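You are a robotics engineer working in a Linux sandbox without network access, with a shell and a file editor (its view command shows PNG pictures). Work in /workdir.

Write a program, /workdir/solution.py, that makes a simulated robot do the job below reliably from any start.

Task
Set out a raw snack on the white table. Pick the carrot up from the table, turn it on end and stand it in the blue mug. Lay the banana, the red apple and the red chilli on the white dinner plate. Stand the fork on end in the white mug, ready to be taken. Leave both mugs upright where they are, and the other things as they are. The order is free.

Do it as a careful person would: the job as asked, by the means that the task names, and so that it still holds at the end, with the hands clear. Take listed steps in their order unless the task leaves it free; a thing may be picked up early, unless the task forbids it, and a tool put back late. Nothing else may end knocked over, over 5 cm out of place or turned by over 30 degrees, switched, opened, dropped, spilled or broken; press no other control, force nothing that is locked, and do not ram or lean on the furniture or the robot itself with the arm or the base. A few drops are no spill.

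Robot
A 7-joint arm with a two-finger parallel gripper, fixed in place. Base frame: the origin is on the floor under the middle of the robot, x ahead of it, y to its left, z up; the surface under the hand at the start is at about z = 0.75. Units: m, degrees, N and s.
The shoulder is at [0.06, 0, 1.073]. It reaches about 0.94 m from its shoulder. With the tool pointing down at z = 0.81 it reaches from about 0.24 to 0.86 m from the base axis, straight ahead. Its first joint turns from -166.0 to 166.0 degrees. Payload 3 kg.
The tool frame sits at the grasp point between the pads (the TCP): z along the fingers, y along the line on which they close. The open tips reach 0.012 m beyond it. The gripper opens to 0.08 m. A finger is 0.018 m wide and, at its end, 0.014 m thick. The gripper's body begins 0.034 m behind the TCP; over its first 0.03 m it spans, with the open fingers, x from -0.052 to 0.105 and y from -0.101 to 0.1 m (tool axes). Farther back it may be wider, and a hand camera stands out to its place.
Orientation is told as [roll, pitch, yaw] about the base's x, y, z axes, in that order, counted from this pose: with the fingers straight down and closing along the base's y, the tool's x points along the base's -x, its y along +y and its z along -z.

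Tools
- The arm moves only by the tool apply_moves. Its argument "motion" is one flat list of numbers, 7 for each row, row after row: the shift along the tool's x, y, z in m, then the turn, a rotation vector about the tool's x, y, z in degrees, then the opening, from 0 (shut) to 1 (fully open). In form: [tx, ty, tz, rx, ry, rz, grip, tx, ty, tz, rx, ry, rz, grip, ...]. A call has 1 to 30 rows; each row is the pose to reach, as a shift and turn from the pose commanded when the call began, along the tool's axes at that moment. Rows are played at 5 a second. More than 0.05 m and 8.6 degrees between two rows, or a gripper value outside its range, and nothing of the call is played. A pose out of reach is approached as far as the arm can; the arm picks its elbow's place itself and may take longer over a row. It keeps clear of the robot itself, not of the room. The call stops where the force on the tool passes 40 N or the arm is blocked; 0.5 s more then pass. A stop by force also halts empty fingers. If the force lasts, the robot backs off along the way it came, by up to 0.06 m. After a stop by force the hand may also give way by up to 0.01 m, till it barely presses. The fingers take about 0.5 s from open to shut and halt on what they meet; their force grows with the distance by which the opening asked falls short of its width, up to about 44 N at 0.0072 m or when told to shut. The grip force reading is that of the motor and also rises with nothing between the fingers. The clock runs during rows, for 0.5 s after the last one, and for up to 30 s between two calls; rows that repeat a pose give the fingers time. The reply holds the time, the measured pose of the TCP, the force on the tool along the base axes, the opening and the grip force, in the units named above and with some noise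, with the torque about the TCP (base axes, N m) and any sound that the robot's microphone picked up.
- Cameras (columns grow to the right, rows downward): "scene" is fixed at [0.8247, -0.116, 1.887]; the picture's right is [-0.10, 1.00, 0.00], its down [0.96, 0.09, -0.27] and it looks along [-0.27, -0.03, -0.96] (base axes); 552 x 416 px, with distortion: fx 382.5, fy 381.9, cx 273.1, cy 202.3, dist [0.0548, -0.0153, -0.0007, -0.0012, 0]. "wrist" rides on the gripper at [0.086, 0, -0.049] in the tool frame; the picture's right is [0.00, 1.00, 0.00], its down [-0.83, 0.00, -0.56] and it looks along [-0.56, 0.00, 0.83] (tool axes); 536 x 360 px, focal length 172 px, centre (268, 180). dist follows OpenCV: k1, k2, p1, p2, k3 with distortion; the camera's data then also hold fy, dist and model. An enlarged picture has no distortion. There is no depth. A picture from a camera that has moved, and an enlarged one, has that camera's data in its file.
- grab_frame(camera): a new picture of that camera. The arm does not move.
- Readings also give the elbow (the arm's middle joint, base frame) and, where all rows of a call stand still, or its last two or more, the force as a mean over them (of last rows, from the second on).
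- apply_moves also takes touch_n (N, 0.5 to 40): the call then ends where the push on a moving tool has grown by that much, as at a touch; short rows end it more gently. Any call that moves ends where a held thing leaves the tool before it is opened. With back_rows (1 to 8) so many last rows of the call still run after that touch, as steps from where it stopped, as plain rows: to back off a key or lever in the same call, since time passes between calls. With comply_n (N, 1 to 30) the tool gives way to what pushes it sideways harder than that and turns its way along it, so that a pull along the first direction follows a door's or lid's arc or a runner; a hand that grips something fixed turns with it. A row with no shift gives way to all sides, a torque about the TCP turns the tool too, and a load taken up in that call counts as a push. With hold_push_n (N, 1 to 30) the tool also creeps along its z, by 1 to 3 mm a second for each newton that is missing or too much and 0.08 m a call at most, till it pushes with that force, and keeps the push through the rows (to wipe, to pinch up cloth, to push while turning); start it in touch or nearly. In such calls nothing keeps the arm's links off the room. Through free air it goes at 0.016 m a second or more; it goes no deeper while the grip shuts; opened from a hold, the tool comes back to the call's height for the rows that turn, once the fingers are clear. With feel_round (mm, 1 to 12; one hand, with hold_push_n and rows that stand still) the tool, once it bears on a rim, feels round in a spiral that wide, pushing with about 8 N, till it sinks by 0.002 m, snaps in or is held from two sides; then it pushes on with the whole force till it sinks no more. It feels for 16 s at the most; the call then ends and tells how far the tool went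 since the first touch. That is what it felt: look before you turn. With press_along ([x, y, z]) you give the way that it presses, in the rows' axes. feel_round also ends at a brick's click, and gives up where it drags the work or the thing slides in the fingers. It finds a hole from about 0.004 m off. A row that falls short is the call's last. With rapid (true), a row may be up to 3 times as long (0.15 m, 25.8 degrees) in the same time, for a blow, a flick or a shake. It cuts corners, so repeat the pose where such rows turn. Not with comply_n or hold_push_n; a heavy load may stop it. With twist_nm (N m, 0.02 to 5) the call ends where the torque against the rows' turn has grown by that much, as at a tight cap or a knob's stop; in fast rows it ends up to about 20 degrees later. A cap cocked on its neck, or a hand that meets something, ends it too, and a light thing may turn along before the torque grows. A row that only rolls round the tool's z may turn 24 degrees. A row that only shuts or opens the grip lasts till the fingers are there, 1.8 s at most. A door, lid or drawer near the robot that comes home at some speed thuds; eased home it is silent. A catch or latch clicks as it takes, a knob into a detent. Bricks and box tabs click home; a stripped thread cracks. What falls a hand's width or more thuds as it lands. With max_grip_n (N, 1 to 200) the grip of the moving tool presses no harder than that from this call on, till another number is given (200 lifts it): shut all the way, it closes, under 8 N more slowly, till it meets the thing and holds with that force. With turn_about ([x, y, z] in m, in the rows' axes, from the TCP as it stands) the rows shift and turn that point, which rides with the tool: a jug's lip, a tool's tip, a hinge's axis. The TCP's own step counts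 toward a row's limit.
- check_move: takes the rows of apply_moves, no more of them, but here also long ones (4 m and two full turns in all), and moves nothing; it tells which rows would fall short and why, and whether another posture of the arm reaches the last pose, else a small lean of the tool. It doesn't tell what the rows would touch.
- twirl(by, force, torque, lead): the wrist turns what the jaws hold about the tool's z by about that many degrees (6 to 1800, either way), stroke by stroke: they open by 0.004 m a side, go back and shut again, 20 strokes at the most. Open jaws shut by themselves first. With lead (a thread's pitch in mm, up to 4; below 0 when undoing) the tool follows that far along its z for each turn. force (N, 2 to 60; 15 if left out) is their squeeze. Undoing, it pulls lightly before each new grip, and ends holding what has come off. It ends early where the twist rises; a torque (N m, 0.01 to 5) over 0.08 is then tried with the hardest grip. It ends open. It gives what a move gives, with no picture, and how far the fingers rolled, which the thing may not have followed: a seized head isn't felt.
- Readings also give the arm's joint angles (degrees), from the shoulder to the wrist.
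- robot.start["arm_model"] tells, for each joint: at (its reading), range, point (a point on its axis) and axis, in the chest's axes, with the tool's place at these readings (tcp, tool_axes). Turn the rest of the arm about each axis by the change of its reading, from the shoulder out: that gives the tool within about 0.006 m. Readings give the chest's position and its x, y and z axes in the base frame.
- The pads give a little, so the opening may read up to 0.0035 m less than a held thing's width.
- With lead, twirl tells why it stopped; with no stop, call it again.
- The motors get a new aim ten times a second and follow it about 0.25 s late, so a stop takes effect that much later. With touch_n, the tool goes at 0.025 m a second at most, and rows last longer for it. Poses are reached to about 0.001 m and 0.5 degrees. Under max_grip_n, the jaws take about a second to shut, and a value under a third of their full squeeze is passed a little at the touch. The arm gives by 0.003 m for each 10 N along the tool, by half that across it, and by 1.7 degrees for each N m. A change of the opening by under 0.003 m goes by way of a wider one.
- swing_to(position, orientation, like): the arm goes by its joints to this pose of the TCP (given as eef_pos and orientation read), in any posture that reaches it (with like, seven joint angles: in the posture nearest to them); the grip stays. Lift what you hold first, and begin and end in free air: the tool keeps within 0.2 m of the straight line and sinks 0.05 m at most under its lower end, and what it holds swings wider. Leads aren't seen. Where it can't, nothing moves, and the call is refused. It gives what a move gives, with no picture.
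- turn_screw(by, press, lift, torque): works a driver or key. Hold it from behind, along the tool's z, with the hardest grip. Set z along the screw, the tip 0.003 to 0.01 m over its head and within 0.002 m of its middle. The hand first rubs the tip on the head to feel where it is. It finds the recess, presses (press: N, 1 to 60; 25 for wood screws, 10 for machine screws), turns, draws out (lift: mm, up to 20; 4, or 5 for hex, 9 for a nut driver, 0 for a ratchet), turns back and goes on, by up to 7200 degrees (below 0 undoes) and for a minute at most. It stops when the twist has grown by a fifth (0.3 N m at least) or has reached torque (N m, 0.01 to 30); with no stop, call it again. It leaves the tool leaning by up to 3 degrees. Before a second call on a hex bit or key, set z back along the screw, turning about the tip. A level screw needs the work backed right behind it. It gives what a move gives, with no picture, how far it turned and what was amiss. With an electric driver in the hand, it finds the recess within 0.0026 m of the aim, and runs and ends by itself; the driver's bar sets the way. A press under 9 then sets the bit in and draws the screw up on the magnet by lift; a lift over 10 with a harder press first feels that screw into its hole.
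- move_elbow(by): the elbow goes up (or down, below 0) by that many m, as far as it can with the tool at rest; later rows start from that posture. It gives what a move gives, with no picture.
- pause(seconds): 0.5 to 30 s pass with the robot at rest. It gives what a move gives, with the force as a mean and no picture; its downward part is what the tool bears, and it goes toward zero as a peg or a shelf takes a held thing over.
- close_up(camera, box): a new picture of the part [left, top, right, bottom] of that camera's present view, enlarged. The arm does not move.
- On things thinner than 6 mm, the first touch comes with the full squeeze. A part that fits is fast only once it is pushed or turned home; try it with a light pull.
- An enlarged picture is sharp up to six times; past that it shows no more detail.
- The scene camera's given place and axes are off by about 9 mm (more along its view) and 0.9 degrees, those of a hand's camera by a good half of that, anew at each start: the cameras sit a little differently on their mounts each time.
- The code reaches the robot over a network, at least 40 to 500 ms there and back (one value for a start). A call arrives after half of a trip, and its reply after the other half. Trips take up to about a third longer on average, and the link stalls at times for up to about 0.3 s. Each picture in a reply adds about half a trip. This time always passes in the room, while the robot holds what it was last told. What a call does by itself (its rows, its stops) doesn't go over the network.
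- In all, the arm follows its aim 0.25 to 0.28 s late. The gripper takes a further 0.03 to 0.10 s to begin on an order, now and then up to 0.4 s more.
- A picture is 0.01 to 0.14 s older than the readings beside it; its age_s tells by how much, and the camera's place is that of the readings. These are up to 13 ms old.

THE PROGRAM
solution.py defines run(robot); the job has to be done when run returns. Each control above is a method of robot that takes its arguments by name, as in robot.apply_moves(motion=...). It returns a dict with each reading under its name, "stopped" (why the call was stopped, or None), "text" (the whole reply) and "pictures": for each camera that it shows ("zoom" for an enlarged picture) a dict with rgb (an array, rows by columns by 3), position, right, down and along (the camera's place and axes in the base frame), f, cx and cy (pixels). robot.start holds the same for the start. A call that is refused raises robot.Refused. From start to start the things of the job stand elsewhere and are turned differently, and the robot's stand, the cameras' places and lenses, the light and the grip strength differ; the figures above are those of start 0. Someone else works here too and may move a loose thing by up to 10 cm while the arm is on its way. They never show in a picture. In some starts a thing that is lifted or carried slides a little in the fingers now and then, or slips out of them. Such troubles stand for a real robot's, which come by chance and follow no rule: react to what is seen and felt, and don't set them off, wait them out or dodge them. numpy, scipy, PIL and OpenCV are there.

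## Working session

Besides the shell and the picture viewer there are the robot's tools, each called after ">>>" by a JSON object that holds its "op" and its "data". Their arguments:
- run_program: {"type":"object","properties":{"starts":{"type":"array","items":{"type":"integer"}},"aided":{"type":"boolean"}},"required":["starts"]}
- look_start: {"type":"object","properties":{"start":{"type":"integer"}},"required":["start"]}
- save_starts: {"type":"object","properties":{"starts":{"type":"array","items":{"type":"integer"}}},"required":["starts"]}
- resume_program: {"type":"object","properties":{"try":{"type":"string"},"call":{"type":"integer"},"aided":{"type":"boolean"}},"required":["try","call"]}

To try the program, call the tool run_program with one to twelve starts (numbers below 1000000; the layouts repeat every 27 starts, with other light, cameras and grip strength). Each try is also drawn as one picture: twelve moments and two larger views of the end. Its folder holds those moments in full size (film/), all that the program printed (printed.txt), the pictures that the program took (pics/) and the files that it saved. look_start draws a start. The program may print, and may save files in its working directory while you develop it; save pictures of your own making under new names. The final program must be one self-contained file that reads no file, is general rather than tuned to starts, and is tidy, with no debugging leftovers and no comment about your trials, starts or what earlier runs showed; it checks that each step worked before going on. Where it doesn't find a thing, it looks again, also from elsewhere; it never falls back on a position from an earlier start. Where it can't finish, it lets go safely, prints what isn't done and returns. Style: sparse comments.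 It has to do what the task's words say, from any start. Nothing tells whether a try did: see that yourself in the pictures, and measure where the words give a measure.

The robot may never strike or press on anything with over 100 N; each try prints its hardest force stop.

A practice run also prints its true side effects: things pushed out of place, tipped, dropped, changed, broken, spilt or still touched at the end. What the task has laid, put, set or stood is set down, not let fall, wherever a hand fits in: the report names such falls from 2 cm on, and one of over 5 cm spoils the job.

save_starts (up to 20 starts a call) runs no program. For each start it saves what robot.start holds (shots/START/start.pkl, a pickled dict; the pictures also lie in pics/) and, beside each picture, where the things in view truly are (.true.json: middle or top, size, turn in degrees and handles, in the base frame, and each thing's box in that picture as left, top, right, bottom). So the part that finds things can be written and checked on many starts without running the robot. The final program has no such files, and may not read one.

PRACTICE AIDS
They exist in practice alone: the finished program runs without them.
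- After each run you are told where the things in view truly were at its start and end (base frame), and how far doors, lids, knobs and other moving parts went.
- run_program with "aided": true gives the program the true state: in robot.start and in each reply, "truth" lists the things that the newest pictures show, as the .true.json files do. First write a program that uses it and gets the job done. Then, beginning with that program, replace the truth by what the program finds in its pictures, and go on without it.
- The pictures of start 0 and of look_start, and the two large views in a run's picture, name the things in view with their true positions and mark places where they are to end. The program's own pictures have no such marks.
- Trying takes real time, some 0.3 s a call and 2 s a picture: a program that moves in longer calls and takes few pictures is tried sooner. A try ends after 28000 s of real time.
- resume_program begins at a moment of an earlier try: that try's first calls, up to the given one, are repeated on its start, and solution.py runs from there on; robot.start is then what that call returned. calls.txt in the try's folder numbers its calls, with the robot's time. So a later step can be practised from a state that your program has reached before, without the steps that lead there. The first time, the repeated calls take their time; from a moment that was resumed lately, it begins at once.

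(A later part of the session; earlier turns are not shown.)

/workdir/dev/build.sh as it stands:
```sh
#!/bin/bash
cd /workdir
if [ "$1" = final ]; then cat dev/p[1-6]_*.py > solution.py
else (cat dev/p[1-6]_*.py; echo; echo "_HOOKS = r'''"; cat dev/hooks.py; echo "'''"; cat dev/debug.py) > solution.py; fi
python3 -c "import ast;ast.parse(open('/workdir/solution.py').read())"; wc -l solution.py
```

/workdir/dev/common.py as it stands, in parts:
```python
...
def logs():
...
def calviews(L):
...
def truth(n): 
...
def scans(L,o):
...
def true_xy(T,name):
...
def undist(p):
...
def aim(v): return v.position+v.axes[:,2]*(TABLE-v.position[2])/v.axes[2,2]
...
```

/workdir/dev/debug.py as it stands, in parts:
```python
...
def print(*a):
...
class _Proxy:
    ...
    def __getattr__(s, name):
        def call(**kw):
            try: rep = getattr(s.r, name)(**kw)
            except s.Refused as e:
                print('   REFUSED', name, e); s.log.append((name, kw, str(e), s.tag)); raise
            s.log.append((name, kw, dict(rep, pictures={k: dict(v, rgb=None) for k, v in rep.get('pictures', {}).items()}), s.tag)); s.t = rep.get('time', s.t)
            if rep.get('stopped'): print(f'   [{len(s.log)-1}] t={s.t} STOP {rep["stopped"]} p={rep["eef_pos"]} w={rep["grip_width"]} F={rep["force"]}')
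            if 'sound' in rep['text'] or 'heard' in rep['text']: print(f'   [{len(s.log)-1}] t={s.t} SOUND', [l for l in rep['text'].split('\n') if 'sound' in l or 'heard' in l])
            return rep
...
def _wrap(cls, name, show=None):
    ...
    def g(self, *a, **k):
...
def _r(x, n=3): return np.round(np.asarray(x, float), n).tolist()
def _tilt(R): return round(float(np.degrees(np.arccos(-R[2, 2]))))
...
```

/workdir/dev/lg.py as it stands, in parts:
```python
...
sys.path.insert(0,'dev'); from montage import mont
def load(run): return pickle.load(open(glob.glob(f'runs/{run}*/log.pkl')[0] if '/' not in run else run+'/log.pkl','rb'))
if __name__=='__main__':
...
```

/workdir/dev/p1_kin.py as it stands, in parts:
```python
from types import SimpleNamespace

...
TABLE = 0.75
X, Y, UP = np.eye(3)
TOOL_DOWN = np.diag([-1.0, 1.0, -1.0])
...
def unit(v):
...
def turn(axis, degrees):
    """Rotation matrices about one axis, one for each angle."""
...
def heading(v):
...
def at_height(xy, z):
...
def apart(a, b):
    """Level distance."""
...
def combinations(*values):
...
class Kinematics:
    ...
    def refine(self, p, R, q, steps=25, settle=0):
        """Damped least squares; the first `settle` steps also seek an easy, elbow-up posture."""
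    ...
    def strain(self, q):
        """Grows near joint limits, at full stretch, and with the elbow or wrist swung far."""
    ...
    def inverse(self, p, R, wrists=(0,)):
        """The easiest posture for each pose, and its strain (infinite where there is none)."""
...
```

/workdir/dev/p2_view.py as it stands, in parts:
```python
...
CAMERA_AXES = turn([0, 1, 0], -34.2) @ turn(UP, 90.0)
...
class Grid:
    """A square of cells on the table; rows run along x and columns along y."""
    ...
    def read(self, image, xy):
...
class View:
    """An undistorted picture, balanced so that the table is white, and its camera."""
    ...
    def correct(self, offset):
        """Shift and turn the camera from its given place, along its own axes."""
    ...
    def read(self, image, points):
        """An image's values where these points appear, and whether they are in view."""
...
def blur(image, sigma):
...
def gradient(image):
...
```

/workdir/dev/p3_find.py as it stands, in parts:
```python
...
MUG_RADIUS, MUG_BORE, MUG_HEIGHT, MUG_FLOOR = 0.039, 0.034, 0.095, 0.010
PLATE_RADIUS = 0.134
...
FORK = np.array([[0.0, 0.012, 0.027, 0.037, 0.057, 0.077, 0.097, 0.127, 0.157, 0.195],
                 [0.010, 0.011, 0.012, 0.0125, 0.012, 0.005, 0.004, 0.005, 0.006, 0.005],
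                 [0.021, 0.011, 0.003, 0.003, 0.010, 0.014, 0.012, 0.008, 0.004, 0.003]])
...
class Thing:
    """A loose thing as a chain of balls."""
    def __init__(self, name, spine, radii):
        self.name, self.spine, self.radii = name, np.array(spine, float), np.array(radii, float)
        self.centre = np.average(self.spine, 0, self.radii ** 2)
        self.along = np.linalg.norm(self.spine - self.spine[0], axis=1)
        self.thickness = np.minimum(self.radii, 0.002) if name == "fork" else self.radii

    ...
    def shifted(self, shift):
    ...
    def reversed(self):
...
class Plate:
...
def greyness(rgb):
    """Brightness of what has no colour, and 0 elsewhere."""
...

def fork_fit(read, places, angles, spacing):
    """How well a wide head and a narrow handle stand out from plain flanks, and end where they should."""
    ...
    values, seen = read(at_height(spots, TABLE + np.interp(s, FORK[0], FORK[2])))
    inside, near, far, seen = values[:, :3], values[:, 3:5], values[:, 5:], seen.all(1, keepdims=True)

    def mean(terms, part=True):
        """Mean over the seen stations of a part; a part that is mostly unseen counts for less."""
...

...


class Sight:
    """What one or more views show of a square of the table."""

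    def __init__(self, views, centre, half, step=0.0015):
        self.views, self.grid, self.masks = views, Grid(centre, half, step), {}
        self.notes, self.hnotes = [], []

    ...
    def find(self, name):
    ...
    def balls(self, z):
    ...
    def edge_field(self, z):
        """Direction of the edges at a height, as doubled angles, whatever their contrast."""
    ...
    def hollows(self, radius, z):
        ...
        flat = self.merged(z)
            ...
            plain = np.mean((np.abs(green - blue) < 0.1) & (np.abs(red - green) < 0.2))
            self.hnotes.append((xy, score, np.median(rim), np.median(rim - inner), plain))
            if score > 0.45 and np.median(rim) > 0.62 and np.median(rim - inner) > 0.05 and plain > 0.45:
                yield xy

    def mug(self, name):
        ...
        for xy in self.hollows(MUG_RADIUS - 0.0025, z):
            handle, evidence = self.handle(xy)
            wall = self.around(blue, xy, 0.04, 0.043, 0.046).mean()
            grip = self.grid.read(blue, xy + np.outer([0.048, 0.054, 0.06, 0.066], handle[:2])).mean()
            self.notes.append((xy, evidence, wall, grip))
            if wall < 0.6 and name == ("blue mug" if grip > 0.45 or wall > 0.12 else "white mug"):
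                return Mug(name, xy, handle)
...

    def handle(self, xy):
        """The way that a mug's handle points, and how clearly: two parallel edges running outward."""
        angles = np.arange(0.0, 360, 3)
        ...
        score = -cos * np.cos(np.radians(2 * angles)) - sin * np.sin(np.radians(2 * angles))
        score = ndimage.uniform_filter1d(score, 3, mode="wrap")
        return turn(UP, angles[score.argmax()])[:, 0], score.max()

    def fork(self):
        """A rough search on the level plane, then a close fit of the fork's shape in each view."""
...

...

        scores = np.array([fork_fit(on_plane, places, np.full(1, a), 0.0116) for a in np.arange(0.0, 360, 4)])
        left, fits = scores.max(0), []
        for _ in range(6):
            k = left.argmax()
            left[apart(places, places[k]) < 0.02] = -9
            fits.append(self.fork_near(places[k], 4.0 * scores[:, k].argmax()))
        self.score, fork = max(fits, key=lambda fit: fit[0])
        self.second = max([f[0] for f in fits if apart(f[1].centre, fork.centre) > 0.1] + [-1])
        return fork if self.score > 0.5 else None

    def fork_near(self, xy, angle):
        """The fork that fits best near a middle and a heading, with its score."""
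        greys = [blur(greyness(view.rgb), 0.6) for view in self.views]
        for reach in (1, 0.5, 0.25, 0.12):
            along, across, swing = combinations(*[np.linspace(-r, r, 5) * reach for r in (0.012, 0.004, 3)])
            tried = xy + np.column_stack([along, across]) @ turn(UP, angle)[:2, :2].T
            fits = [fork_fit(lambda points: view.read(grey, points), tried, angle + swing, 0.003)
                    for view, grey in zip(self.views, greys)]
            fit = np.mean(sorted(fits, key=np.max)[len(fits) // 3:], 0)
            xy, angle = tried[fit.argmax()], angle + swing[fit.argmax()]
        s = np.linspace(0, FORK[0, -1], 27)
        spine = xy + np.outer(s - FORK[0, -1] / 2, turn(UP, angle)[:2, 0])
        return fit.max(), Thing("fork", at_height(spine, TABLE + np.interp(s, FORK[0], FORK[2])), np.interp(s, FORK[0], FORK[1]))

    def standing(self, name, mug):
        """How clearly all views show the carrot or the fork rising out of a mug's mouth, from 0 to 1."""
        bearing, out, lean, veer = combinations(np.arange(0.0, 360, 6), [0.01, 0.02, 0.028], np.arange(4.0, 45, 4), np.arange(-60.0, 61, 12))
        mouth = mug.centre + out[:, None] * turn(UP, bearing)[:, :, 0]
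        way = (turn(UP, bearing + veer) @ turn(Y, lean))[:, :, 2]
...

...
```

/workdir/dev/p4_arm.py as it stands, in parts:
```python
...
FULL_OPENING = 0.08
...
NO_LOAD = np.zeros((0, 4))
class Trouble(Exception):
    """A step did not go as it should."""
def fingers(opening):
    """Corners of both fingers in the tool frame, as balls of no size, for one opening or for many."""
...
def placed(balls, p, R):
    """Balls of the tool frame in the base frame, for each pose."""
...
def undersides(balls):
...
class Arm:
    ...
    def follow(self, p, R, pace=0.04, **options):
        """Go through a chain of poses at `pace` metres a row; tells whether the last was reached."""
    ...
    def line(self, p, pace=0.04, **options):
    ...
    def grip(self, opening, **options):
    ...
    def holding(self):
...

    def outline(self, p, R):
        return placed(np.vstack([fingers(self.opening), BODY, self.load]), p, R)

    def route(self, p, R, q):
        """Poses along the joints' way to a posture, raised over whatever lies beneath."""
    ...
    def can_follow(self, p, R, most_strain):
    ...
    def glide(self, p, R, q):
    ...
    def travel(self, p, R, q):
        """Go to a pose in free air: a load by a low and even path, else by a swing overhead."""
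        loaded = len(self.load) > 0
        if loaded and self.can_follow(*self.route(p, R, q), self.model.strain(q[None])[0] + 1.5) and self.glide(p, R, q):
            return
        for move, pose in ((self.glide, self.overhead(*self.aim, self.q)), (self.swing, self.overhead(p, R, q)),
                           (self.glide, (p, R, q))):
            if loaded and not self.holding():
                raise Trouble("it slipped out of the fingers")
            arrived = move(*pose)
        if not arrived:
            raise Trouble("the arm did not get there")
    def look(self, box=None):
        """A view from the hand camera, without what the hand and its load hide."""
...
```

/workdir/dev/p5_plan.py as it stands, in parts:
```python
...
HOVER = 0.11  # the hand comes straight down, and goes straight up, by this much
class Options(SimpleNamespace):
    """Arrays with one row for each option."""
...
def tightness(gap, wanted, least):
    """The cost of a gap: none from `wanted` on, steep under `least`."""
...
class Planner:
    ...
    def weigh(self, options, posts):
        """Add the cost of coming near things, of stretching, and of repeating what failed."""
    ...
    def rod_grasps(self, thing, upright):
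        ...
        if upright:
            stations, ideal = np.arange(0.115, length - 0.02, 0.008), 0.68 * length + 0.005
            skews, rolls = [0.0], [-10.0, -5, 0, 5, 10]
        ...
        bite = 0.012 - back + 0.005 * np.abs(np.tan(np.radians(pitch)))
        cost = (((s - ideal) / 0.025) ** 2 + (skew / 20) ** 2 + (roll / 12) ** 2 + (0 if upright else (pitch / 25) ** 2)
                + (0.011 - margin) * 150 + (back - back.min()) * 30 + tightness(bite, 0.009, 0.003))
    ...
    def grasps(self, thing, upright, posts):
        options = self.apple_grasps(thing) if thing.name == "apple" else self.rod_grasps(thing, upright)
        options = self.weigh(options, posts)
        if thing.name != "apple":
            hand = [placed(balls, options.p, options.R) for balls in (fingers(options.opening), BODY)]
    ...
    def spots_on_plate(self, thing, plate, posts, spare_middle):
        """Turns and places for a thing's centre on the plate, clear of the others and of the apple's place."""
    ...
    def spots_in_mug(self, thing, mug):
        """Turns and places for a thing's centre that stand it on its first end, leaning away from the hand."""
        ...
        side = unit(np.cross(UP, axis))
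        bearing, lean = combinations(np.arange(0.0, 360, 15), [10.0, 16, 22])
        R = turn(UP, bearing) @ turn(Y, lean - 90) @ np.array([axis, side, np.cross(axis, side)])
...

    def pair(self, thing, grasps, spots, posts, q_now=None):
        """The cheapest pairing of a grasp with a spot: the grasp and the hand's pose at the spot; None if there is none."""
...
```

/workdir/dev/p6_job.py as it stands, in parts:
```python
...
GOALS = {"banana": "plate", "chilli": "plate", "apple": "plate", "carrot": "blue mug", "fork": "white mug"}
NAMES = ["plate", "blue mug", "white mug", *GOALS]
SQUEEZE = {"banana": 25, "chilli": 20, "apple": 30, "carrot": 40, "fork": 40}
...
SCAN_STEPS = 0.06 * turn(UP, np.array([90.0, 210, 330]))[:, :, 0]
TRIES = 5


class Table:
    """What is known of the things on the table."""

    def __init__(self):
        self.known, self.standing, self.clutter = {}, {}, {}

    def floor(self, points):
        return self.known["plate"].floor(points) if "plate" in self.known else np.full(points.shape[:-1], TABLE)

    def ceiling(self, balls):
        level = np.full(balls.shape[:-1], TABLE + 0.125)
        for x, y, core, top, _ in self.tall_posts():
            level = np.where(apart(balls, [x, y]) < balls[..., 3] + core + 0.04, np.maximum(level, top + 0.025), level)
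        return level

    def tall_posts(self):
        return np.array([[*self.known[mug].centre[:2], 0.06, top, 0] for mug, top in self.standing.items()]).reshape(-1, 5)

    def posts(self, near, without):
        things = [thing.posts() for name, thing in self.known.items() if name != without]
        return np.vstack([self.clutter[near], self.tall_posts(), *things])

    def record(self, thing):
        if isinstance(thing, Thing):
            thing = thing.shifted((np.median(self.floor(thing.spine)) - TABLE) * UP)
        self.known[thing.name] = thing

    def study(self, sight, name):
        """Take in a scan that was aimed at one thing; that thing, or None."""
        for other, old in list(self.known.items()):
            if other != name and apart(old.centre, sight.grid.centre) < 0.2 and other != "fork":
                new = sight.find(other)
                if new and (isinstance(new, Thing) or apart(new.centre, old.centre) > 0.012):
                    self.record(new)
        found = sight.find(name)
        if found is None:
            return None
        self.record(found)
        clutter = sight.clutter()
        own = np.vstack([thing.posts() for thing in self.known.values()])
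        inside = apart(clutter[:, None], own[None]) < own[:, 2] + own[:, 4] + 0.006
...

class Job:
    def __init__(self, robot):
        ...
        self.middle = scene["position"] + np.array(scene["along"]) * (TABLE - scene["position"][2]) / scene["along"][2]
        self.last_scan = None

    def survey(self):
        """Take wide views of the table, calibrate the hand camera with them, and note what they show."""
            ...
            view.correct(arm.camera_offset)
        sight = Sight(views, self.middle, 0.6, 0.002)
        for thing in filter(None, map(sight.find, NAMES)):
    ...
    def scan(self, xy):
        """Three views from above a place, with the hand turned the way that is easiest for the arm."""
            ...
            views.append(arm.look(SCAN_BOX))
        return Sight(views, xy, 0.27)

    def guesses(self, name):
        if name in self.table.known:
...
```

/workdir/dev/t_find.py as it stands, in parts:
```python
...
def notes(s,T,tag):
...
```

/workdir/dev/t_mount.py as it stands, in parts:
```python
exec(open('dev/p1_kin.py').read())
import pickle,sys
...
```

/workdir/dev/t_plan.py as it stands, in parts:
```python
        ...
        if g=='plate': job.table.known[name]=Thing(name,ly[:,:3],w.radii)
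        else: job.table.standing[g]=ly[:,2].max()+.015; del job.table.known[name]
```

View /workdir/view/a.png

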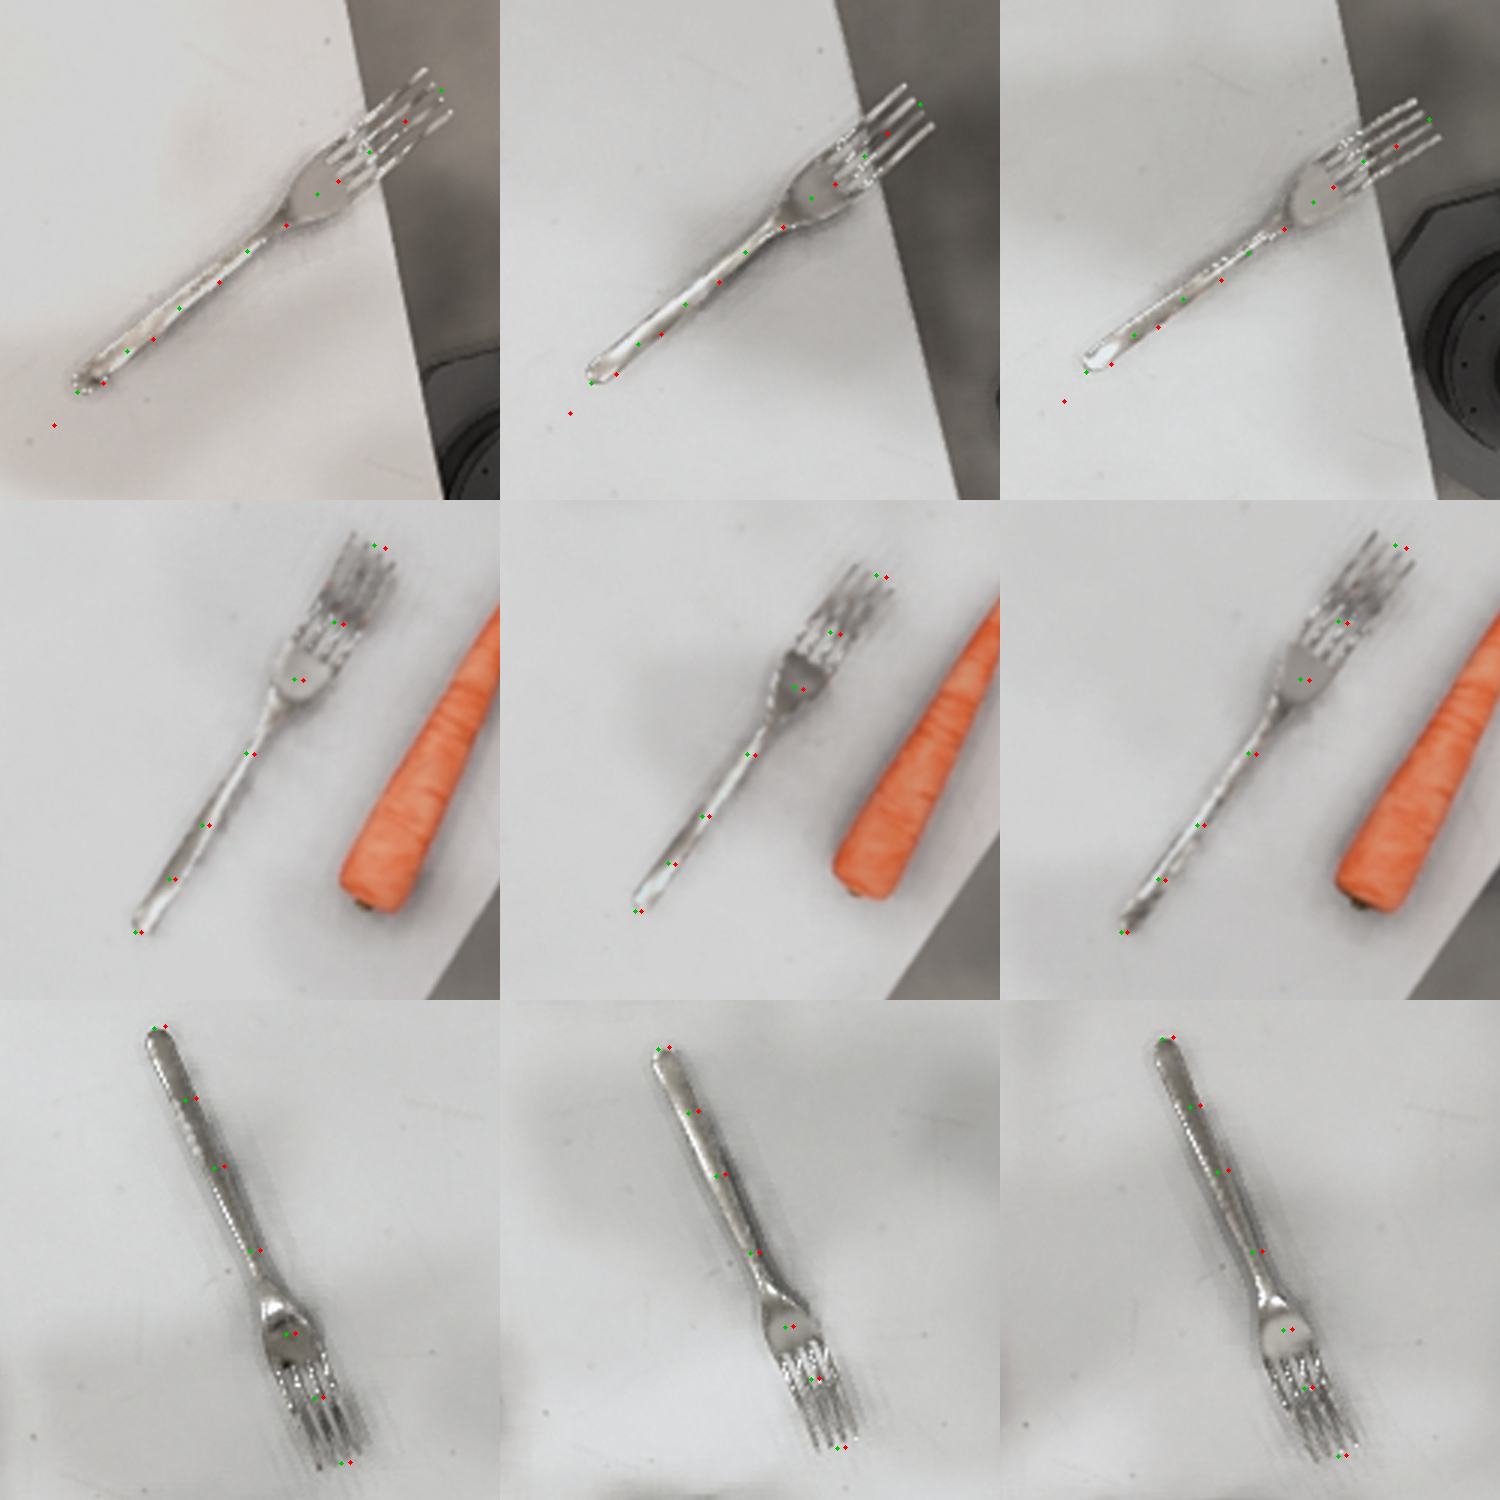

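```bash
cd /workdir; python3 - <<'E'
s=open('dev/p3_find.py').read()
a=s.index('    def fork_near('); b=s.index('    def standing(')
s=s[:a]+'''    def fork_near(self, xy, angle):
        """The fork that fits best near a middle and a heading, with its score."""
        def climb(fit, images, xy, angle):
            for reach in (1, 0.5, 0.25):
                along, across, swing = combinations(*[np.linspace(-r, r, n) * reach for r, n in ((0.016, 9), (0.004, 5), (2.5, 5))])
                tried = xy + np.column_stack([along, across]) @ turn(UP, angle)[:2, :2].T
                fits = [fit(partial(view.read, image), tried, angle + swing) for view, image in zip(self.views, images)]
                score = np.mean(sorted(fits, key=np.max)[len(fits) // 4:], 0)
                xy, angle = tried[score.argmax()], angle + swing[score.argmax()]
            return score.max(), xy, angle

        score, xy, angle = climb(fork_fit, [blur(greyness(view.rgb), 0.6) for view in self.views], xy, angle)
        if score > 0.45:
            _, xy, angle = climb(fork_edges, [crispness(view.rgb) for view in self.views], xy, angle)
        s = np.linspace(0, FORK[0, -1], 27)
        return score, Thing("fork", fork_points(xy[None], np.array([angle]), s, [0 * s])[0, 0], np.interp(s, FORK[0], FORK[1]))

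'''+s[b:]
a=s.index('def fork_fit('); b=s.index('    inside, near, far, seen =')
s=s[:a]+'''def crispness(rgb):
    """Near 1 at sharp edges and fine marks, near 0 on plain ground and in soft shadows."""
    grey = rgb.mean(2)
    slope = np.linalg.norm(gradient(blur(grey, 0.6) - blur(grey, 2.0)), axis=-1)
    return blur(slope / (slope + 0.02), 0.7)


def fork_points(places, angles, s, sides):
    """Points at stations along a lying fork and at offsets to its side, for each middle and heading."""
    local = np.array([[s - FORK[0, -1] / 2, side] for side in sides])
    spots = places[:, None, None] + np.moveaxis(turn(UP, angles)[:, None, :2, :2] @ local, 2, -1)
    return at_height(spots, TABLE + np.interp(s, FORK[0], FORK[2]))


def fork_edges(read, places, angles):
    """How well the fork's outline runs along sharp edges, with none just beside it or past its ends."""
    s = np.arange(-0.0145, 0.21, 0.003)
    half, within = np.interp(s, FORK[0], FORK[1]), (s > 0) & (s < FORK[0, -1])
    values, _ = read(fork_points(places, angles, s, [-0.85 * half, 0.85 * half, -half - 0.0035, half + 0.0035]))
    return ((values[:, :2] - values[:, 2:]).sum(1) * np.where(within, 1, -2)).mean(1)


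def fork_fit(read, places, angles, spacing=0.004):
    """How well a wide head and a narrow handle stand out from plain flanks, and end where they should."""
    s = np.arange(-0.018, 0.214, spacing)
    half = np.interp(s, FORK[0], FORK[1])
    sides = [k * half + d for k, d in ((-0.7, 0), (0, 0), (0.7, 0), (-1, -0.003), (1, 0.003), (-1, -0.01), (1, 0.01))]
    values, seen = read(fork_points(places, angles, s, sides))
'''+s[b:]
s=s.replace("[0.010, 0.011, 0.012, 0.0125, 0.012, 0.005, 0.004, 0.005, 0.006, 0.005]","[0.011, 0.0115, 0.012, 0.0125, 0.012, 0.005, 0.0035, 0.0043, 0.0053, 0.005]")
s=s.replace('''        left, fits = scores.max(0), []
        for _ in range(6):
            k = left.argmax()
''','''        left, fits = scores.max(0), []
        while len(fits) < 5 and (not fits or left.max() > scores.max() - 0.15):
            k = left.argmax()
''')
open('dev/p3_find.py','w').write(s)
s=open('dev/p1_kin.py').read()
s=s.replace("from types","from functools import partial\nfrom types")
open('dev/p1_kin.py','w').write(s)
E
python3 dev/t_f3.py | cut -c1-40
```

```text
0 -2,-1,1° 0.6 -1 3.2 ['1.8,2°', 0.0, '1
5 -1,0,1° 0.66 -1 3.4 ['1.6,0°', 0.0, '1
10 NONE 0.48 -1 3.1 ['1.1,1°', 0.0, '2.4
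11 -2,0,0° 0.59 -1 3.8 ['2.0,0°', 0.0, '
12 -2,-1,-1° 0.68 -1 3.8 ['1.8,0°', 0.0,
14 -2,0,-0° 0.6 -1 4.6 ['1.4,-1°', 0.0, 
2 1,-2,-0° 0.64 -1 2.3 ['1.8,1°', 0.0, '
20 -1,-0,0° 0.62 -1 3.0 ['1.6,0°', 0.0, 
23 0,1,0° 0.6 -1 2.8 ['1.8,-1°', 0.0, '0
25 -2,-0,-1° 0.7 -1 3.7 ['0.8,-1°', 0.0,
[ 0.57 -0.04  0.84] (array([ 0.57, -0.04
[ 0.61 -0.29  0.84] (array([ 0.61, -0.29
159 0.6572924418518784 4,-1,0°
230 0.6204882220364122 -5,-2,0°
255 0.651660573904783 -9,-3,2°
280 0.6531876212870342 -15,-4,5°
```

```bash
cd /workdir; python3 - <<'E'
s=open('dev/p3_find.py').read()
s=s.replace('''        if score > 0.45:
            _, xy, angle = climb(fork_edges, [crispness(view.rgb) for view in self.views], xy, angle)
''','''        edges, xy, angle = climb(fork_edges, [crispness(view.rgb) for view in self.views], xy, angle)
        self.fn.append((score, edges, xy))
''').replace("self.notes, self.hnotes = [], []","self.notes, self.hnotes, self.fn = [], [], []")
open('dev/p3_find.py','w').write(s)
E
cat > dev/t_f5.py <<'E'
exec(open('dev/common.py').read())
offs=pickle.load(open('dev/offs.pkl','rb')); np.set_printoptions(precision=2,suppress=True)
for n,L in logs():
    S=scans(L,offs[n]); T=truth(n); keys=list(S); c=true_xy(T,'fork')[0]; tr=[];fa=[]
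    cv=calviews(L)
    for v in cv: v.correct(offs[n])
    v=View(undist([l[1] for l in L if l[0]=='scene'][0]))
    for tag,s in [(k[:3],Sight(S[k],aim(S[k][0]),.27)) for k in [keys[i] for i in(2,3,4,6)]]+[('CAL',Sight(cv,aim(cv[0]),.6,.002)),('SC',Sight([v],aim(v),.7,.002))]:
        s.fork()
        if not s.fn: continue
        f=max(s.fn,key=lambda f:f[0]+f[1])
        (tr if apart(f[2],c)<.06 else fa).append(f'{tag}:{f[0]:.2f}/{f[1]:.2f}'+(f'[{apart(f[2],c)*1000:.0f}]' if apart(f[2],c)<.06 else ''))
    print(n,'TRUE',*tr,'FALSE',*fa)
E
python3 dev/t_f5.py
```

```text
0 TRUE for:0.62/0.40[2] CAL:0.60/0.20[0] SC:0.72/0.21[38] FALSE ban:0.27/0.19 din:0.24/0.18 app:0.16/0.09
5 TRUE for:0.66/0.41[1] CAL:0.40/0.12[4] SC:0.68/0.26[15] FALSE ban:0.13/0.11 din:0.19/0.12 app:0.19/0.08
10 TRUE for:0.48/0.38[1] CAL:0.66/0.24[3] SC:0.71/0.18[35] FALSE ban:0.12/0.11 din:0.15/0.09 app:0.13/0.09
11 TRUE for:0.59/0.36[2] CAL:0.43/0.25[8] SC:0.75/0.18[39] FALSE ban:0.37/0.20 din:0.19/0.21 app:0.26/0.30
12 TRUE for:0.66/0.38[2] CAL:0.50/0.19[9] SC:0.69/0.22[31] FALSE ban:0.12/0.14 din:0.19/0.14 app:0.21/0.15
14 TRUE for:0.60/0.40[1] CAL:0.58/0.23[4] SC:0.59/0.23[10] FALSE ban:0.25/0.12 din:0.13/0.05 app:0.27/0.08
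2 TRUE for:0.64/0.28[2] CAL:0.40/0.16[6] SC:0.70/0.22[19] FALSE ban:0.23/0.14 din:0.15/0.04 app:0.37/0.10
20 TRUE for:0.62/0.27[1] CAL:0.46/0.23[2] SC:0.78/0.27[13] FALSE ban:0.03/0.14 din:0.21/0.11 app:0.19/0.06
23 TRUE for:0.60/0.43[1] CAL:0.77/0.30[6] SC:0.72/0.22[16] FALSE ban:0.33/0.10 din:0.22/0.12 app:0.24/0.05
25 TRUE app:0.63/0.32[4] for:0.70/0.32[2] CAL:0.74/0.23[2] SC:0.70/0.23[11] FALSE ban:0.29/0.13 din:0.36/0.22
```

```bash
cd /workdir; python3 - <<'E'
s=open('dev/p3_find.py').read()
s=s.replace('''        self.fn.append((score, edges, xy))
''','').replace("        self.notes, self.hnotes, self.fn = [], [], []\n","")
s=s.replace("        return score, Thing(\"fork\"","        return score + edges, Thing(\"fork\"")
s=s.replace('''        self.score, fork = max(fits, key=lambda fit: fit[0])
        self.second = max([f[0] for f in fits if apart(f[1].centre, fork.centre) > 0.1] + [-1])
        return fork if self.score > 0.5 else None
''','''        score, fork = max(fits, key=lambda fit: fit[0])
        return fork if score > (0.5 if self.wide else 0.68) else None
''')
s=s.replace('''            self.hnotes.append((xy, score, np.median(rim), np.median(rim - inner), plain))
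''','').replace('''            self.notes.append((xy, evidence, wall, grip))
''','').replace("handle, evidence = self.handle(xy)","handle = self.handle(xy)")
s=s.replace('''        score = ndimage.uniform_filter1d(score, 3, mode="wrap")
        return turn(UP, angles[score.argmax()])[:, 0], score.max()
''','''        return turn(UP, angles[ndimage.uniform_filter1d(score, 3, mode="wrap").argmax()])[:, 0]
''').replace("points, and how clearly: two","points: two")
s=s.replace('''    def __init__(self, views, centre, half, step=0.0015):
        self.views, self.grid, self.masks = views, Grid(centre, half, step), {}
''','''    def __init__(self, views, centre, wide=False):
        self.views, self.wide, self.masks = views, wide, {}
        self.grid = Grid(centre, 0.7, 0.002) if wide else Grid(centre, 0.27, 0.0015)
''')
s=s.replace('''        self.thickness = np''','''        self.thickness = np''')
open('dev/p3_find.py','w').write(s)

s=open('dev/p5_plan.py').read()
a=s.index("        bearing, lean = combinations(np.arange(0.0, 360, 15), [10.0"); b=s.index("    def pair(")
s=s[:a]+'''        bearing, lean = combinations(np.arange(0.0, 360, 15), [10.0, 16, 22, 28])
        leaning = turn(Y, lean - 90) @ np.array([axis, side, np.cross(axis, side)])
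        ahead = ((thing.spine[:k + 1] - thing.spine[0]) @ leaning[:, 0].T).T
        room = np.sqrt((MUG_BORE - 0.005 - thing.thickness) ** 2 - (thing.radii - thing.thickness) ** 2)[:k + 1]
        offset, least = (room - ahead).min(1), (-room - ahead).max(1)
        R = turn(UP, bearing) @ leaning
        foot = at_height(mug.centre + offset[:, None] * turn(UP, bearing)[:, :, 0], TABLE + MUG_FLOOR + thing.thickness[0])
        return Options(p=foot + R @ (thing.centre - thing.spine[0]), R=R,
                       cost=((lean - 14) / 12) ** 2 + tightness(offset - least, 0.016, 0.002))

'''+s[b:]
s=s.replace('''+ (0 if upright else (pitch / 25) ** 2)''','''+ (pitch / (45 if upright else 25)) ** 2''')
s=s.replace("0.68 * length + 0.005","0.7 * length + 0.005")
s=s.replace('''        options = self.weigh(options, posts)
        if thing.name != "apple":''','''        slant = np.degrees(np.arccos(-(options.R @ CAMERA_AXES)[:, 2, 2]))
        options.cost += (np.maximum(slant - 52, 0) / 12) ** 2
        options = self.weigh(options, posts)
        if thing.name != "apple":''')
open('dev/p5_plan.py','w').write(s)

s=open('dev/p6_job.py').read()
a=s.index("    def guesses(")
s=s[:a]+'''    def scene(self, side):
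        """The scene camera's view with the arm out of the way."""
        R = turn(UP, np.array([np.clip(heading(self.middle) + 85 * side, -140, 140)]))
        p, R = R @ [0.42, 0, TABLE + 0.38], R @ TOOL_DOWN
        self.arm.travel(p[0], R[0], self.arm.model.inverse(p, R)[0][0])
        height, width = self.robot.start["pictures"]["scene"]["rgb"].shape[:2]
        picture = self.robot.close_up(camera="scene", box=[0, 0, width, height])["pictures"]["zoom"]
        return Sight([View(picture)], self.middle, wide=True)

    def guesses(self, name):
        """Places to look for a thing, the likeliest first."""
        last = self.table.last_seen.get(name)
        if last is not None:
            yield last
        for side in (-1, 1):
            thing = self.scene(side * (1 if heading(self.middle) > 0 else -1)).find(name)
            if thing:
                yield thing.centre
        out, bearing = combinations([0.42, 0.72], heading(self.middle) + np.array([-48, -24, 0, 24, 48]))
        places = out[:, None] * turn(UP, bearing)[:, :, 0]
        yield from places[np.argsort(apart(places, self.middle if last is None else last))]

    def locate(self, name):
        """Find a thing in a scan from right above it."""
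        if self.just_scanned == name:
            return self.table.known[name]
        self.just_scanned = None
        for xy in self.guesses(name):
            found = self.table.study(self.scan(xy), name)
            if found and apart(found.centre, xy) > 0.07:
                found = self.table.study(self.scan(found.centre), name)
            if found:
                self.just_scanned = name
                return found
        raise Trouble(f"the {name} is nowhere to be seen")

    def ending(self, thing, grasps, goal):
        """The best of some grasps, with the hand's pose for setting the thing down at its goal."""
        posts = self.table.posts(goal.name, thing.name)
        if goal.name == "plate":
            spare_middle = thing.name != "apple" and not self.table.in_place("apple")
            spots = self.planner.spots_on_plate(thing, goal, posts, spare_middle)
        else:
            spots = self.planner.spots_in_mug(thing, goal)
        return self.planner.pair(thing, grasps, spots, posts)

    def plan(self, thing, goal):
        plans = []
        for way, extra in ((thing, 0), (thing.reversed(), 2.0))[:2 if thing.name == "carrot" else 1]:
            grasps = self.planner.grasps(way, goal.name != "plate", self.table.posts(thing.name, thing.name))
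            end = self.ending(way, grasps, goal) if len(grasps.cost) else None
            if end is not None:
                plans.append((end.cost + extra, way, grasps[end.grasp], end))
        if not plans:
            raise Trouble("no way was found to move it")
        return min(plans, key=lambda plan: plan[0])[1:]

    def drift(self, thing, grasp):
        """How far the thing lies to the side of the planned grasp, as the hand sees it; None if it has moved."""
        sight = Sight([self.arm.look()], thing.centre)
        if thing.name == "fork":
            score, seen = sight.fork_near((thing.spine[0] + thing.spine[-1])[:2] / 2, heading(thing.spine[-1] - thing.spine[0]))
            seen = seen if score > 0.6 else None
        else:
            seen = sight.find(thing.name)
        self.seen = seen
        if seen is None or apart(seen.centre, thing.centre) > 0.02:
            return None
        if len(thing.spine) > 1 and abs(unit(seen.spine[-1] - seen.spine[0]) @ unit(thing.spine[-1] - thing.spine[0])) < 0.98:
            return None
        side = unit(at_height(grasp.R[:, 1], 0))
        shift = (seen.centre - thing.centre) @ side
        return side * shift if abs(shift) < 0.008 else None

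    def pick(self, thing, grasp):
        arm, name = self.arm, thing.name
        arm.travel(grasp.p + HOVER * UP, grasp.R, grasp.q)
        shift = self.drift(thing, grasp)
        if shift is None:
            # A fresh scan that shows it at the same place again outweighs this slanting view.
            before, self.doubted = self.doubted, thing.centre
            if before is None or apart(before, thing.centre) > 0.005:
                raise Trouble("it is not where it was")
        self.doubted = None
        shift = shift if name == "apple" and shift is not None else np.zeros(3)
        arm.grip(grasp.opening)
        if not arm.follow(grasp.p + shift + np.outer([HOVER - 0.02, 0], UP), np.array([grasp.R] * 2), 0.01, touch_n=4):
            self.planner.failures.append((grasp.p, grasp.R))
            raise Trouble("the hand met something on its way down")
        arm.grip(0, max_grip_n=SQUEEZE[name])
        if not 0.4 * grasp.width - 0.002 < arm.width < 1.3 * grasp.width + 0.005:
            raise Trouble("the fingers did not get hold of it")
        arm.load = np.column_stack([(thing.spine - grasp.p) @ grasp.squared, thing.radii])
        del self.table.known[name]
        arm.line(grasp.p + HOVER * UP, 0.02)
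        arm.check_load()

    def goal_stays(self, goal, end):
        """Whether the plate or mug is still at its place, seen from where the load does not hide it."""
        arm, p, q = self.arm, end.p + HOVER * UP, end.q
        if goal.name != "plate":
            side, back = unit(at_height(end.R[:, 1], 0)), -unit(at_height(end.R[:, 2], 0))
            ps = p + np.array([[0.12, 0.09], [-0.12, 0.09], [0.16, 0.0], [-0.16, 0.0]]) @ [side, back]
            qs, ok = arm.model.refine(ps, np.array([end.R] * 4), np.array([q] * 4))
            k = np.argmin(np.where(ok, arm.model.strain(qs), 99) + [0, 0, 1, 1] + apart(ps, arm.p))
            p, q = ps[k], qs[k]
        arm.travel(p, end.R, q)
        sight = Sight([arm.look()], goal.centre)
        radius = PLATE_RADIUS if goal.name == "plate" else MUG_RADIUS - 0.0025
        rings = sight.rings(sight.edge_field(goal.centre[2]), radius, 0.0025)
        self.rings = [(round(float(score), 2), round(apart(xy, goal.centre) * 1000)) for score, xy in rings[:3]]
        return any(apart(xy, goal.centre) < 0.01 and score > 0.7 * rings[0][0] for score, xy in rings)

    def carry(self, thing, grasp, goal, end):
        for _ in range(3):
            if self.goal_stays(goal, end):
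                break
            before, goal = goal, self.locate(goal.name)
            self.just_scanned = None
            end = self.ending(thing, grasp[None], goal)
            if end is None:
                raise Trouble("no way was found to set it down")
            if apart(before.centre, goal.centre) < 0.005:
                break
        self.arm.travel(end.p + HOVER * UP, end.R, end.q)
        self.arm.look()
        return end

    def lower(self, p, slack):
        """Go down to a pose, and up to `slack` lower, until the load bears; tells how far above it the hand stopped."""
        arm = self.arm
        if arm.line(p + 0.025 * UP, 0.01, touch_n=2.5):
            arm.line(p - slack * UP, 0.002, touch_n=1.5)
        arm.check_load()
        return arm.p[2] - p[2]

    def lay(self, thing, p, R):
        arm = self.arm
        tips = placed(fingers(arm.width + 0.016), p, R)
        if self.lower(p, min(0.012, (tips[:, 2] - self.table.floor(tips)).min() - 0.001)) > 0.02:
            raise Trouble("it met something on its way down")
        self.table.record(Thing(thing.name, placed(arm.load, arm.p, arm.R)[:, :3], thing.radii), lifted=False)
        arm.release()

    def stand(self, thing, mug, end):
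        arm = self.arm
        above = self.lower(end.p, 0.012)
        self.above = above
        arm.look()
        if above > 0.025:
            raise Trouble("it met something on its way into the mug")
        self.table.standing.add(mug)
        self.table.last_seen[thing.name] = arm.p
        arm.release(backing=0.05)

    def bring(self, name, goal):
        thing = self.locate(name)
        self.just_scanned = None
        thing, grasp, end = self.plan(thing, goal)
        try:
            self.pick(thing, grasp)
            end = self.carry(thing, grasp, goal, end)
            if goal.name == "plate":
                self.lay(thing, end.p, end.R)
            else:
                self.stand(thing, goal.name, end)
        except Trouble as trouble:
            print(f"{name}: {trouble}")
            self.let_go(thing, grasp)

    def let_go(self, thing, grasp):
        """After trouble: lay a held thing back where it came from, and clear the table with an open hand."""
        arm = self.arm
        try:
            if arm.holding():
                arm.line(arm.p + max(0, TABLE + 0.125 - undersides(arm.outline(arm.p, arm.R)).min()) * UP, 0.02)
                arm.travel(grasp.p + HOVER * UP, grasp.R, grasp.q)
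                return self.lay(thing, grasp.p, grasp.R)
        except Trouble as trouble:
            print(f"{thing.name}: {trouble}")
        if len(arm.load):
            self.table.last_seen[thing.name] = placed(arm.load, arm.p, arm.R)[:, :3].mean(0)
        arm.release()

    def settle(self, name):
        """Bring a thing to its place, until a scan of that place shows it there."""
        for tries_left in range(TRIES, -1, -1):
            try:
                goal = self.locate(GOALS[name])
                if self.table.in_place(name) or not tries_left:
                    break
                self.bring(name, goal)
            except Trouble as trouble:
                print(f"{name}: {trouble}")
                break

    def run(self):
        self.survey()
        for name in ("white mug", "blue mug"):
            self.locate(name)
        for name in [*GOALS, *GOALS]:
            self.settle(name)
        left = [name for name in GOALS if not self.table.in_place(name)]
        print("Not in place: " + ", ".join(left) if left else "The snack is set out.")


def run(robot):
    Job(robot).run()
'''
s=s.replace("self.last_scan = None","self.just_scanned = self.doubted = None",1)
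s=s.replace("Sight(views, self.middle, 0.6, 0.002)","Sight(views, self.middle, wide=True)").replace("Sight(views, xy, 0.27)","Sight(views, xy)")
a=s.index("class Table:"); b=s.index("class Job:")
s=s[:a]+'''class Table:
    """What is known of the things on the table."""

    def __init__(self):
        self.known, self.last_seen, self.clutter = {}, {}, {}
        self.standing = set()  # mugs in which something stands

    def floor(self, points):
        return self.known["plate"].floor(points) if "plate" in self.known else np.full(points.shape[:-1], TABLE)

    def tall_posts(self):
        return np.array([[*self.known[mug].centre[:2], 0.075, TABLE + STANDING_TOP[mug], 0] for mug in self.standing]).reshape(-1, 5)

    def ceiling(self, balls):
        """How high the underside of each ball has to stay while the arm travels."""
        level = np.full(balls.shape[:-1], TABLE + 0.125)
        for x, y, core, top, _ in self.tall_posts():
            level = np.where(apart(balls, [x, y]) < balls[..., 3] + core + 0.03, np.maximum(level, top + 0.025), level)
        return level

    def posts(self, near, without):
        things = [thing.posts() for name, thing in self.known.items() if name != without]
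        return np.vstack([self.clutter[near], self.tall_posts(), *things])

    def in_place(self, name):
        if GOALS[name] != "plate":
            return GOALS[name] in self.standing
        return name in self.known and "plate" in self.known and apart(self.known[name].centre, self.known["plate"].centre) < 0.09

    def record(self, thing, lifted=True):
        if isinstance(thing, Thing) and lifted:
            thing = thing.shifted((np.median(self.floor(thing.spine)) - TABLE) * UP)
        self.known[thing.name], self.last_seen[thing.name] = thing, thing.centre

    def study(self, sight, name):
        """Take in a scan that was aimed at one thing; that thing, or None."""
        found = sight.find(name)
        if found is None:
            return None
        self.record(found)
        for other, old in list(self.known.items()):
            if other not in (name, "fork") and (apart(old.centre, found.centre) < 0.2 or GOALS.get(other) == name):
                new = sight.find(other)
                if new and (isinstance(new, Thing) or apart(new.centre, old.centre) > 0.012):
                    self.record(new)
                elif GOALS.get(other) == name and self.in_place(other):
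                    del self.known[other]
        for other in GOALS:
            if GOALS[other] == name == "plate" and other not in self.known and (new := sight.find(other)):
                self.record(new)
            elif GOALS[other] == name != "plate":
                self.standing.discard(name)
                if sight.standing(other, found) > 0.55:
                    self.standing.add(name)
        clutter, own = sight.clutter(), np.vstack([thing.posts() for thing in self.known.values()])
        self.clutter[name] = clutter[~(apart(clutter[:, None], own[None]) < own[:, 2] + own[:, 4] + 0.006).any(1)]
        return self.known[name]


'''+s[b:]
s=s.replace("TRIES = 5","STANDING_TOP = {\"blue mug\": 0.18, \"white mug\": 0.205}\nTRIES = 5")
open('dev/p6_job.py','w').write(s)

s=open('dev/p4_arm.py').read()
s=s.replace('''    def outline(self''','''    def check_load(self):
        if len(self.load) and not self.holding():
            raise Trouble("it slipped out of the fingers")

    def release(self, backing=0.0):
        """Open a little, draw back along the tool and up out of the way, and open fully."""
        self.load = NO_LOAD
        self.grip(max(self.opening, self.width + 0.016))
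        p, R = self.aim
        back = p - backing * R[:, 2]
        rise = max(0.0, TABLE + 0.125 - undersides(self.outline(back, R)).min())
        self.follow(np.array([back, back + rise * UP]), np.array([R, R]), 0.015)
        self.opening = FULL_OPENING

    def outline(self''')
s=s.replace('''        loaded = len(self.load) > 0
        if loaded and self.can_follow(*self.route(p, R, q), self.model.strain(q[None])[0] + 1.5) and self.glide(p, R, q):
            return
''','''        if len(self.load) and self.can_follow(*self.route(p, R, q), self.model.strain(q[None])[0] + 1.5) and self.glide(p, R, q):
            return self.check_load()
''').replace('''            if loaded and not self.holding():
                raise Trouble("it slipped out of the fingers")
            arrived = move(*pose)
''','''            self.check_load()
            arrived = move(*pose)
        self.check_load()
''').replace("        self.opening = FULL_OPENING\n\n    def outline","        self.grip(FULL_OPENING)\n\n    def outline")
open('dev/p4_arm.py','w').write(s)
E
cat > dev/hooks.py <<'E'
def _held(s):
    L=[l for l in _px.log if isinstance(l[2],dict) and l[2].get('truth') is not None]
    if not L or not len(s.arm.load): return ''
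    name=s._name; T=[t for t in L[-1][2]['truth'] if t['name']==name]
    if not T: return 'notruth'
    ld=s.arm.load[:,:3]; mid=(ld[0]+ld[-1])/2; b=placed(s.arm.load,s.arm.p,s.arm.R); ax=unit(b[-1,:3]-b[0,:3])
    return 'held',_r(((np.array(T[0]['centre'])-s.arm.p)@s.arm.R-mid)*1000,0),'tilt',T[0].get('tilt'),'model',_r(np.degrees(np.arcsin(abs(ax[2]))),0),T[0].get('foot_top_z'),_r(undersides(b).min())
_b=Job.bring
def _bring(s,n,g): s._name=n; return _b(s,n,g)
Job.bring=_bring
_wrap(Job,'survey',lambda s,r:(_r(s.arm.camera_offset*1000,1),[n for n in NAMES if n not in s.table.known]))
_wrap(Job,'scan'); _wrap(Job,'scene',lambda *a:'')
_wrap(Table,'study',lambda s,r,si,n:(n,r and _r(r.centre),sorted(s.standing),[k for k in GOALS if s.in_place(k)][-1:]))
_wrap(Job,'plan',lambda s,r,t,g:(t.name,'rev' if r[0] is not t else '','g',_r(r[1].cost,1),_r(r[1].p),'tilt',_tilt(r[1].R),int(r[1].group),'open',_r(r[1].opening),'end',_r(r[2].cost,1),_r(r[2].p),_tilt(r[2].R),np.int32(r[2].q).tolist()))
_wrap(Job,'drift',lambda s,r,t,g:(r is not None,None if s.seen is None else _r((s.seen.centre-t.centre)@g.R*1000,1)))
_wrap(Job,'pick',lambda s,r,t,g:(t.name,'w',s.arm.width,_r(g.width)))
_wrap(Job,'goal_stays',lambda s,r,g,e:(r,s.rings,_held(s)))
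_wrap(Job,'carry',lambda s,r,*a:(s.arm.width,_held(s)))
_wrap(Job,'lower',lambda s,r,*a:(_r(r,4),s.arm.width,s.arm.stopped is not None))
_wrap(Job,'lay');_wrap(Job,'stand');_wrap(Job,'let_go')
_wrap(Arm,'swing'); _wrap(Arm,'glide'); _wrap(Arm,'line'); _wrap(Arm,'grip'); _wrap(Arm,'release')
E
python3 - <<'E'
s=open('/workdir/dev/debug.py').read()
s=s.replace('''            if rep.get('stopped'): print(''','''            if rep.get('stopped') and 'lower' not in s.tag: print(''').replace('''STOP {rep["stopped"]}''','''STOP {s.tag} {rep["stopped"][:60]}''')
open('/workdir/dev/debug.py','w').write(s)
s=open('/workdir/dev/lg.py').read()
s=s.replace("def load(run): return pickle.load(open(glob.glob(f'runs/{run}*/log.pkl')[0] if '/' not in run else run+'/log.pkl','rb'))",'''def folder(run):
    a,_,b=run.partition(':'); return glob.glob(f'runs/{int(a):03d}_start{b or "*"}')[0]
def load(run,pics=True):
    d=folder(run); L=pickle.load(open(d+'/log.pkl','rb'))
    fs=sorted((f for f in glob.glob(d+'/pics/*.png') if not f.split('/')[-1].startswith('000_')),key=lambda f:int(f.split('/')[-1].split('_')[0]))
    if pics:
        ps=[p for l in L[1:] if isinstance(l[2],dict) for p in l[2].get('pictures',{}).values()]
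        assert len(ps)==len(fs),(len(ps),len(fs))
        for p,f in zip(ps,fs): p['rgb']=cv2.imread(f)[...,::-1]
    return L''')
open('/workdir/dev/lg.py','w').write(s)
E
sed -i 's/,\.27)/)/g' dev/t_plan.py; sed -i "s/else: job.table.standing\[g\]=ly\[:,2\].max()+.015;/else: job.table.standing.add(g);/" dev/t_plan.py; python3 dev/t_plan.py 0 20; dev/build.sh
```

```text
0 banana  grasp 1.4 [0.719, 0.03, 0.765] tilt 7 grp -7.0 open 0.057 end 4.6 [0.036, -0.054, 0.785] 7 [15, -1, -1, 153, 7, 22, -32] 1.4
0 chilli  grasp 3.4 [0.891, 0.1, 0.767] tilt 28 grp 180028.0 open 0.042 end 6.3 [-0.055, 0.009, 0.773] 28 [31, 0, 3, 149, -30, 51, -33] 1.2
0 apple  grasp 0.0 [0.639, -0.447, 0.788] tilt 0 grp 2000.0 open 0.08 end 0.7 [-0.002, 0.007, 0.799] 0 [23, -4, 0, 151, 0, 32, 45] 0.7
0 carrot  grasp 2.3 [0.354, -0.161, 0.769] tilt 15 grp 179986.0 open 0.053 end 3.2 [-0.011, -0.02, 0.875] 53 [7, 19, 0, 109, -35, 93, -39] 3.4
0 fork  grasp 2.6 [0.348, -0.213, 0.766] tilt 14 grp 179986.0 open 0.03 end 4.1 [-0.026, -0.026, 0.879] 59 [-13, 33, -1, 90, -47, 93, -46] 1.7
20 banana  grasp 1.5 [0.43, -0.67, 0.766] tilt 14 grp -14.0 open 0.057 end 4.5 [-0.054, -0.037, 0.785] 14 [-30, 27, 0, 112, -9, 27, 27] 1.7
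20 chilli  grasp 1.3 [0.621, -0.542, 0.764] tilt 0 grp 0.0 open 0.037 end 4.1 [0.012, 0.054, 0.78] 0 [-21, 34, 0, 96, 0, 49, -33] 1.6
20 apple  grasp 0.9 [0.15, -0.813, 0.788] tilt 20 grp 1980.0 open 0.08 end 1.8 [0.006, -0.002, 0.799] 20 [-30, 37, 0, 87, 23, 59, -110] 0.8
20 carrot  grasp 0.4 [0.426, -0.266, 0.768] tilt 14 grp 14.0 open 0.051 end 1.2 [0.013, 0.022, 0.875] 54 [-77, 37, 1, 80, 34, 102, -141] 3.1
20 fork  grasp 3.0 [0.142, -0.232, 0.766] tilt 21 grp 180021.0 open 0.03 end 80.7 [-0.033, 0.009, 0.875] 94 [-71, 17, -1, 134, -62, 107, -24] 1.7
1382 solution.py
```

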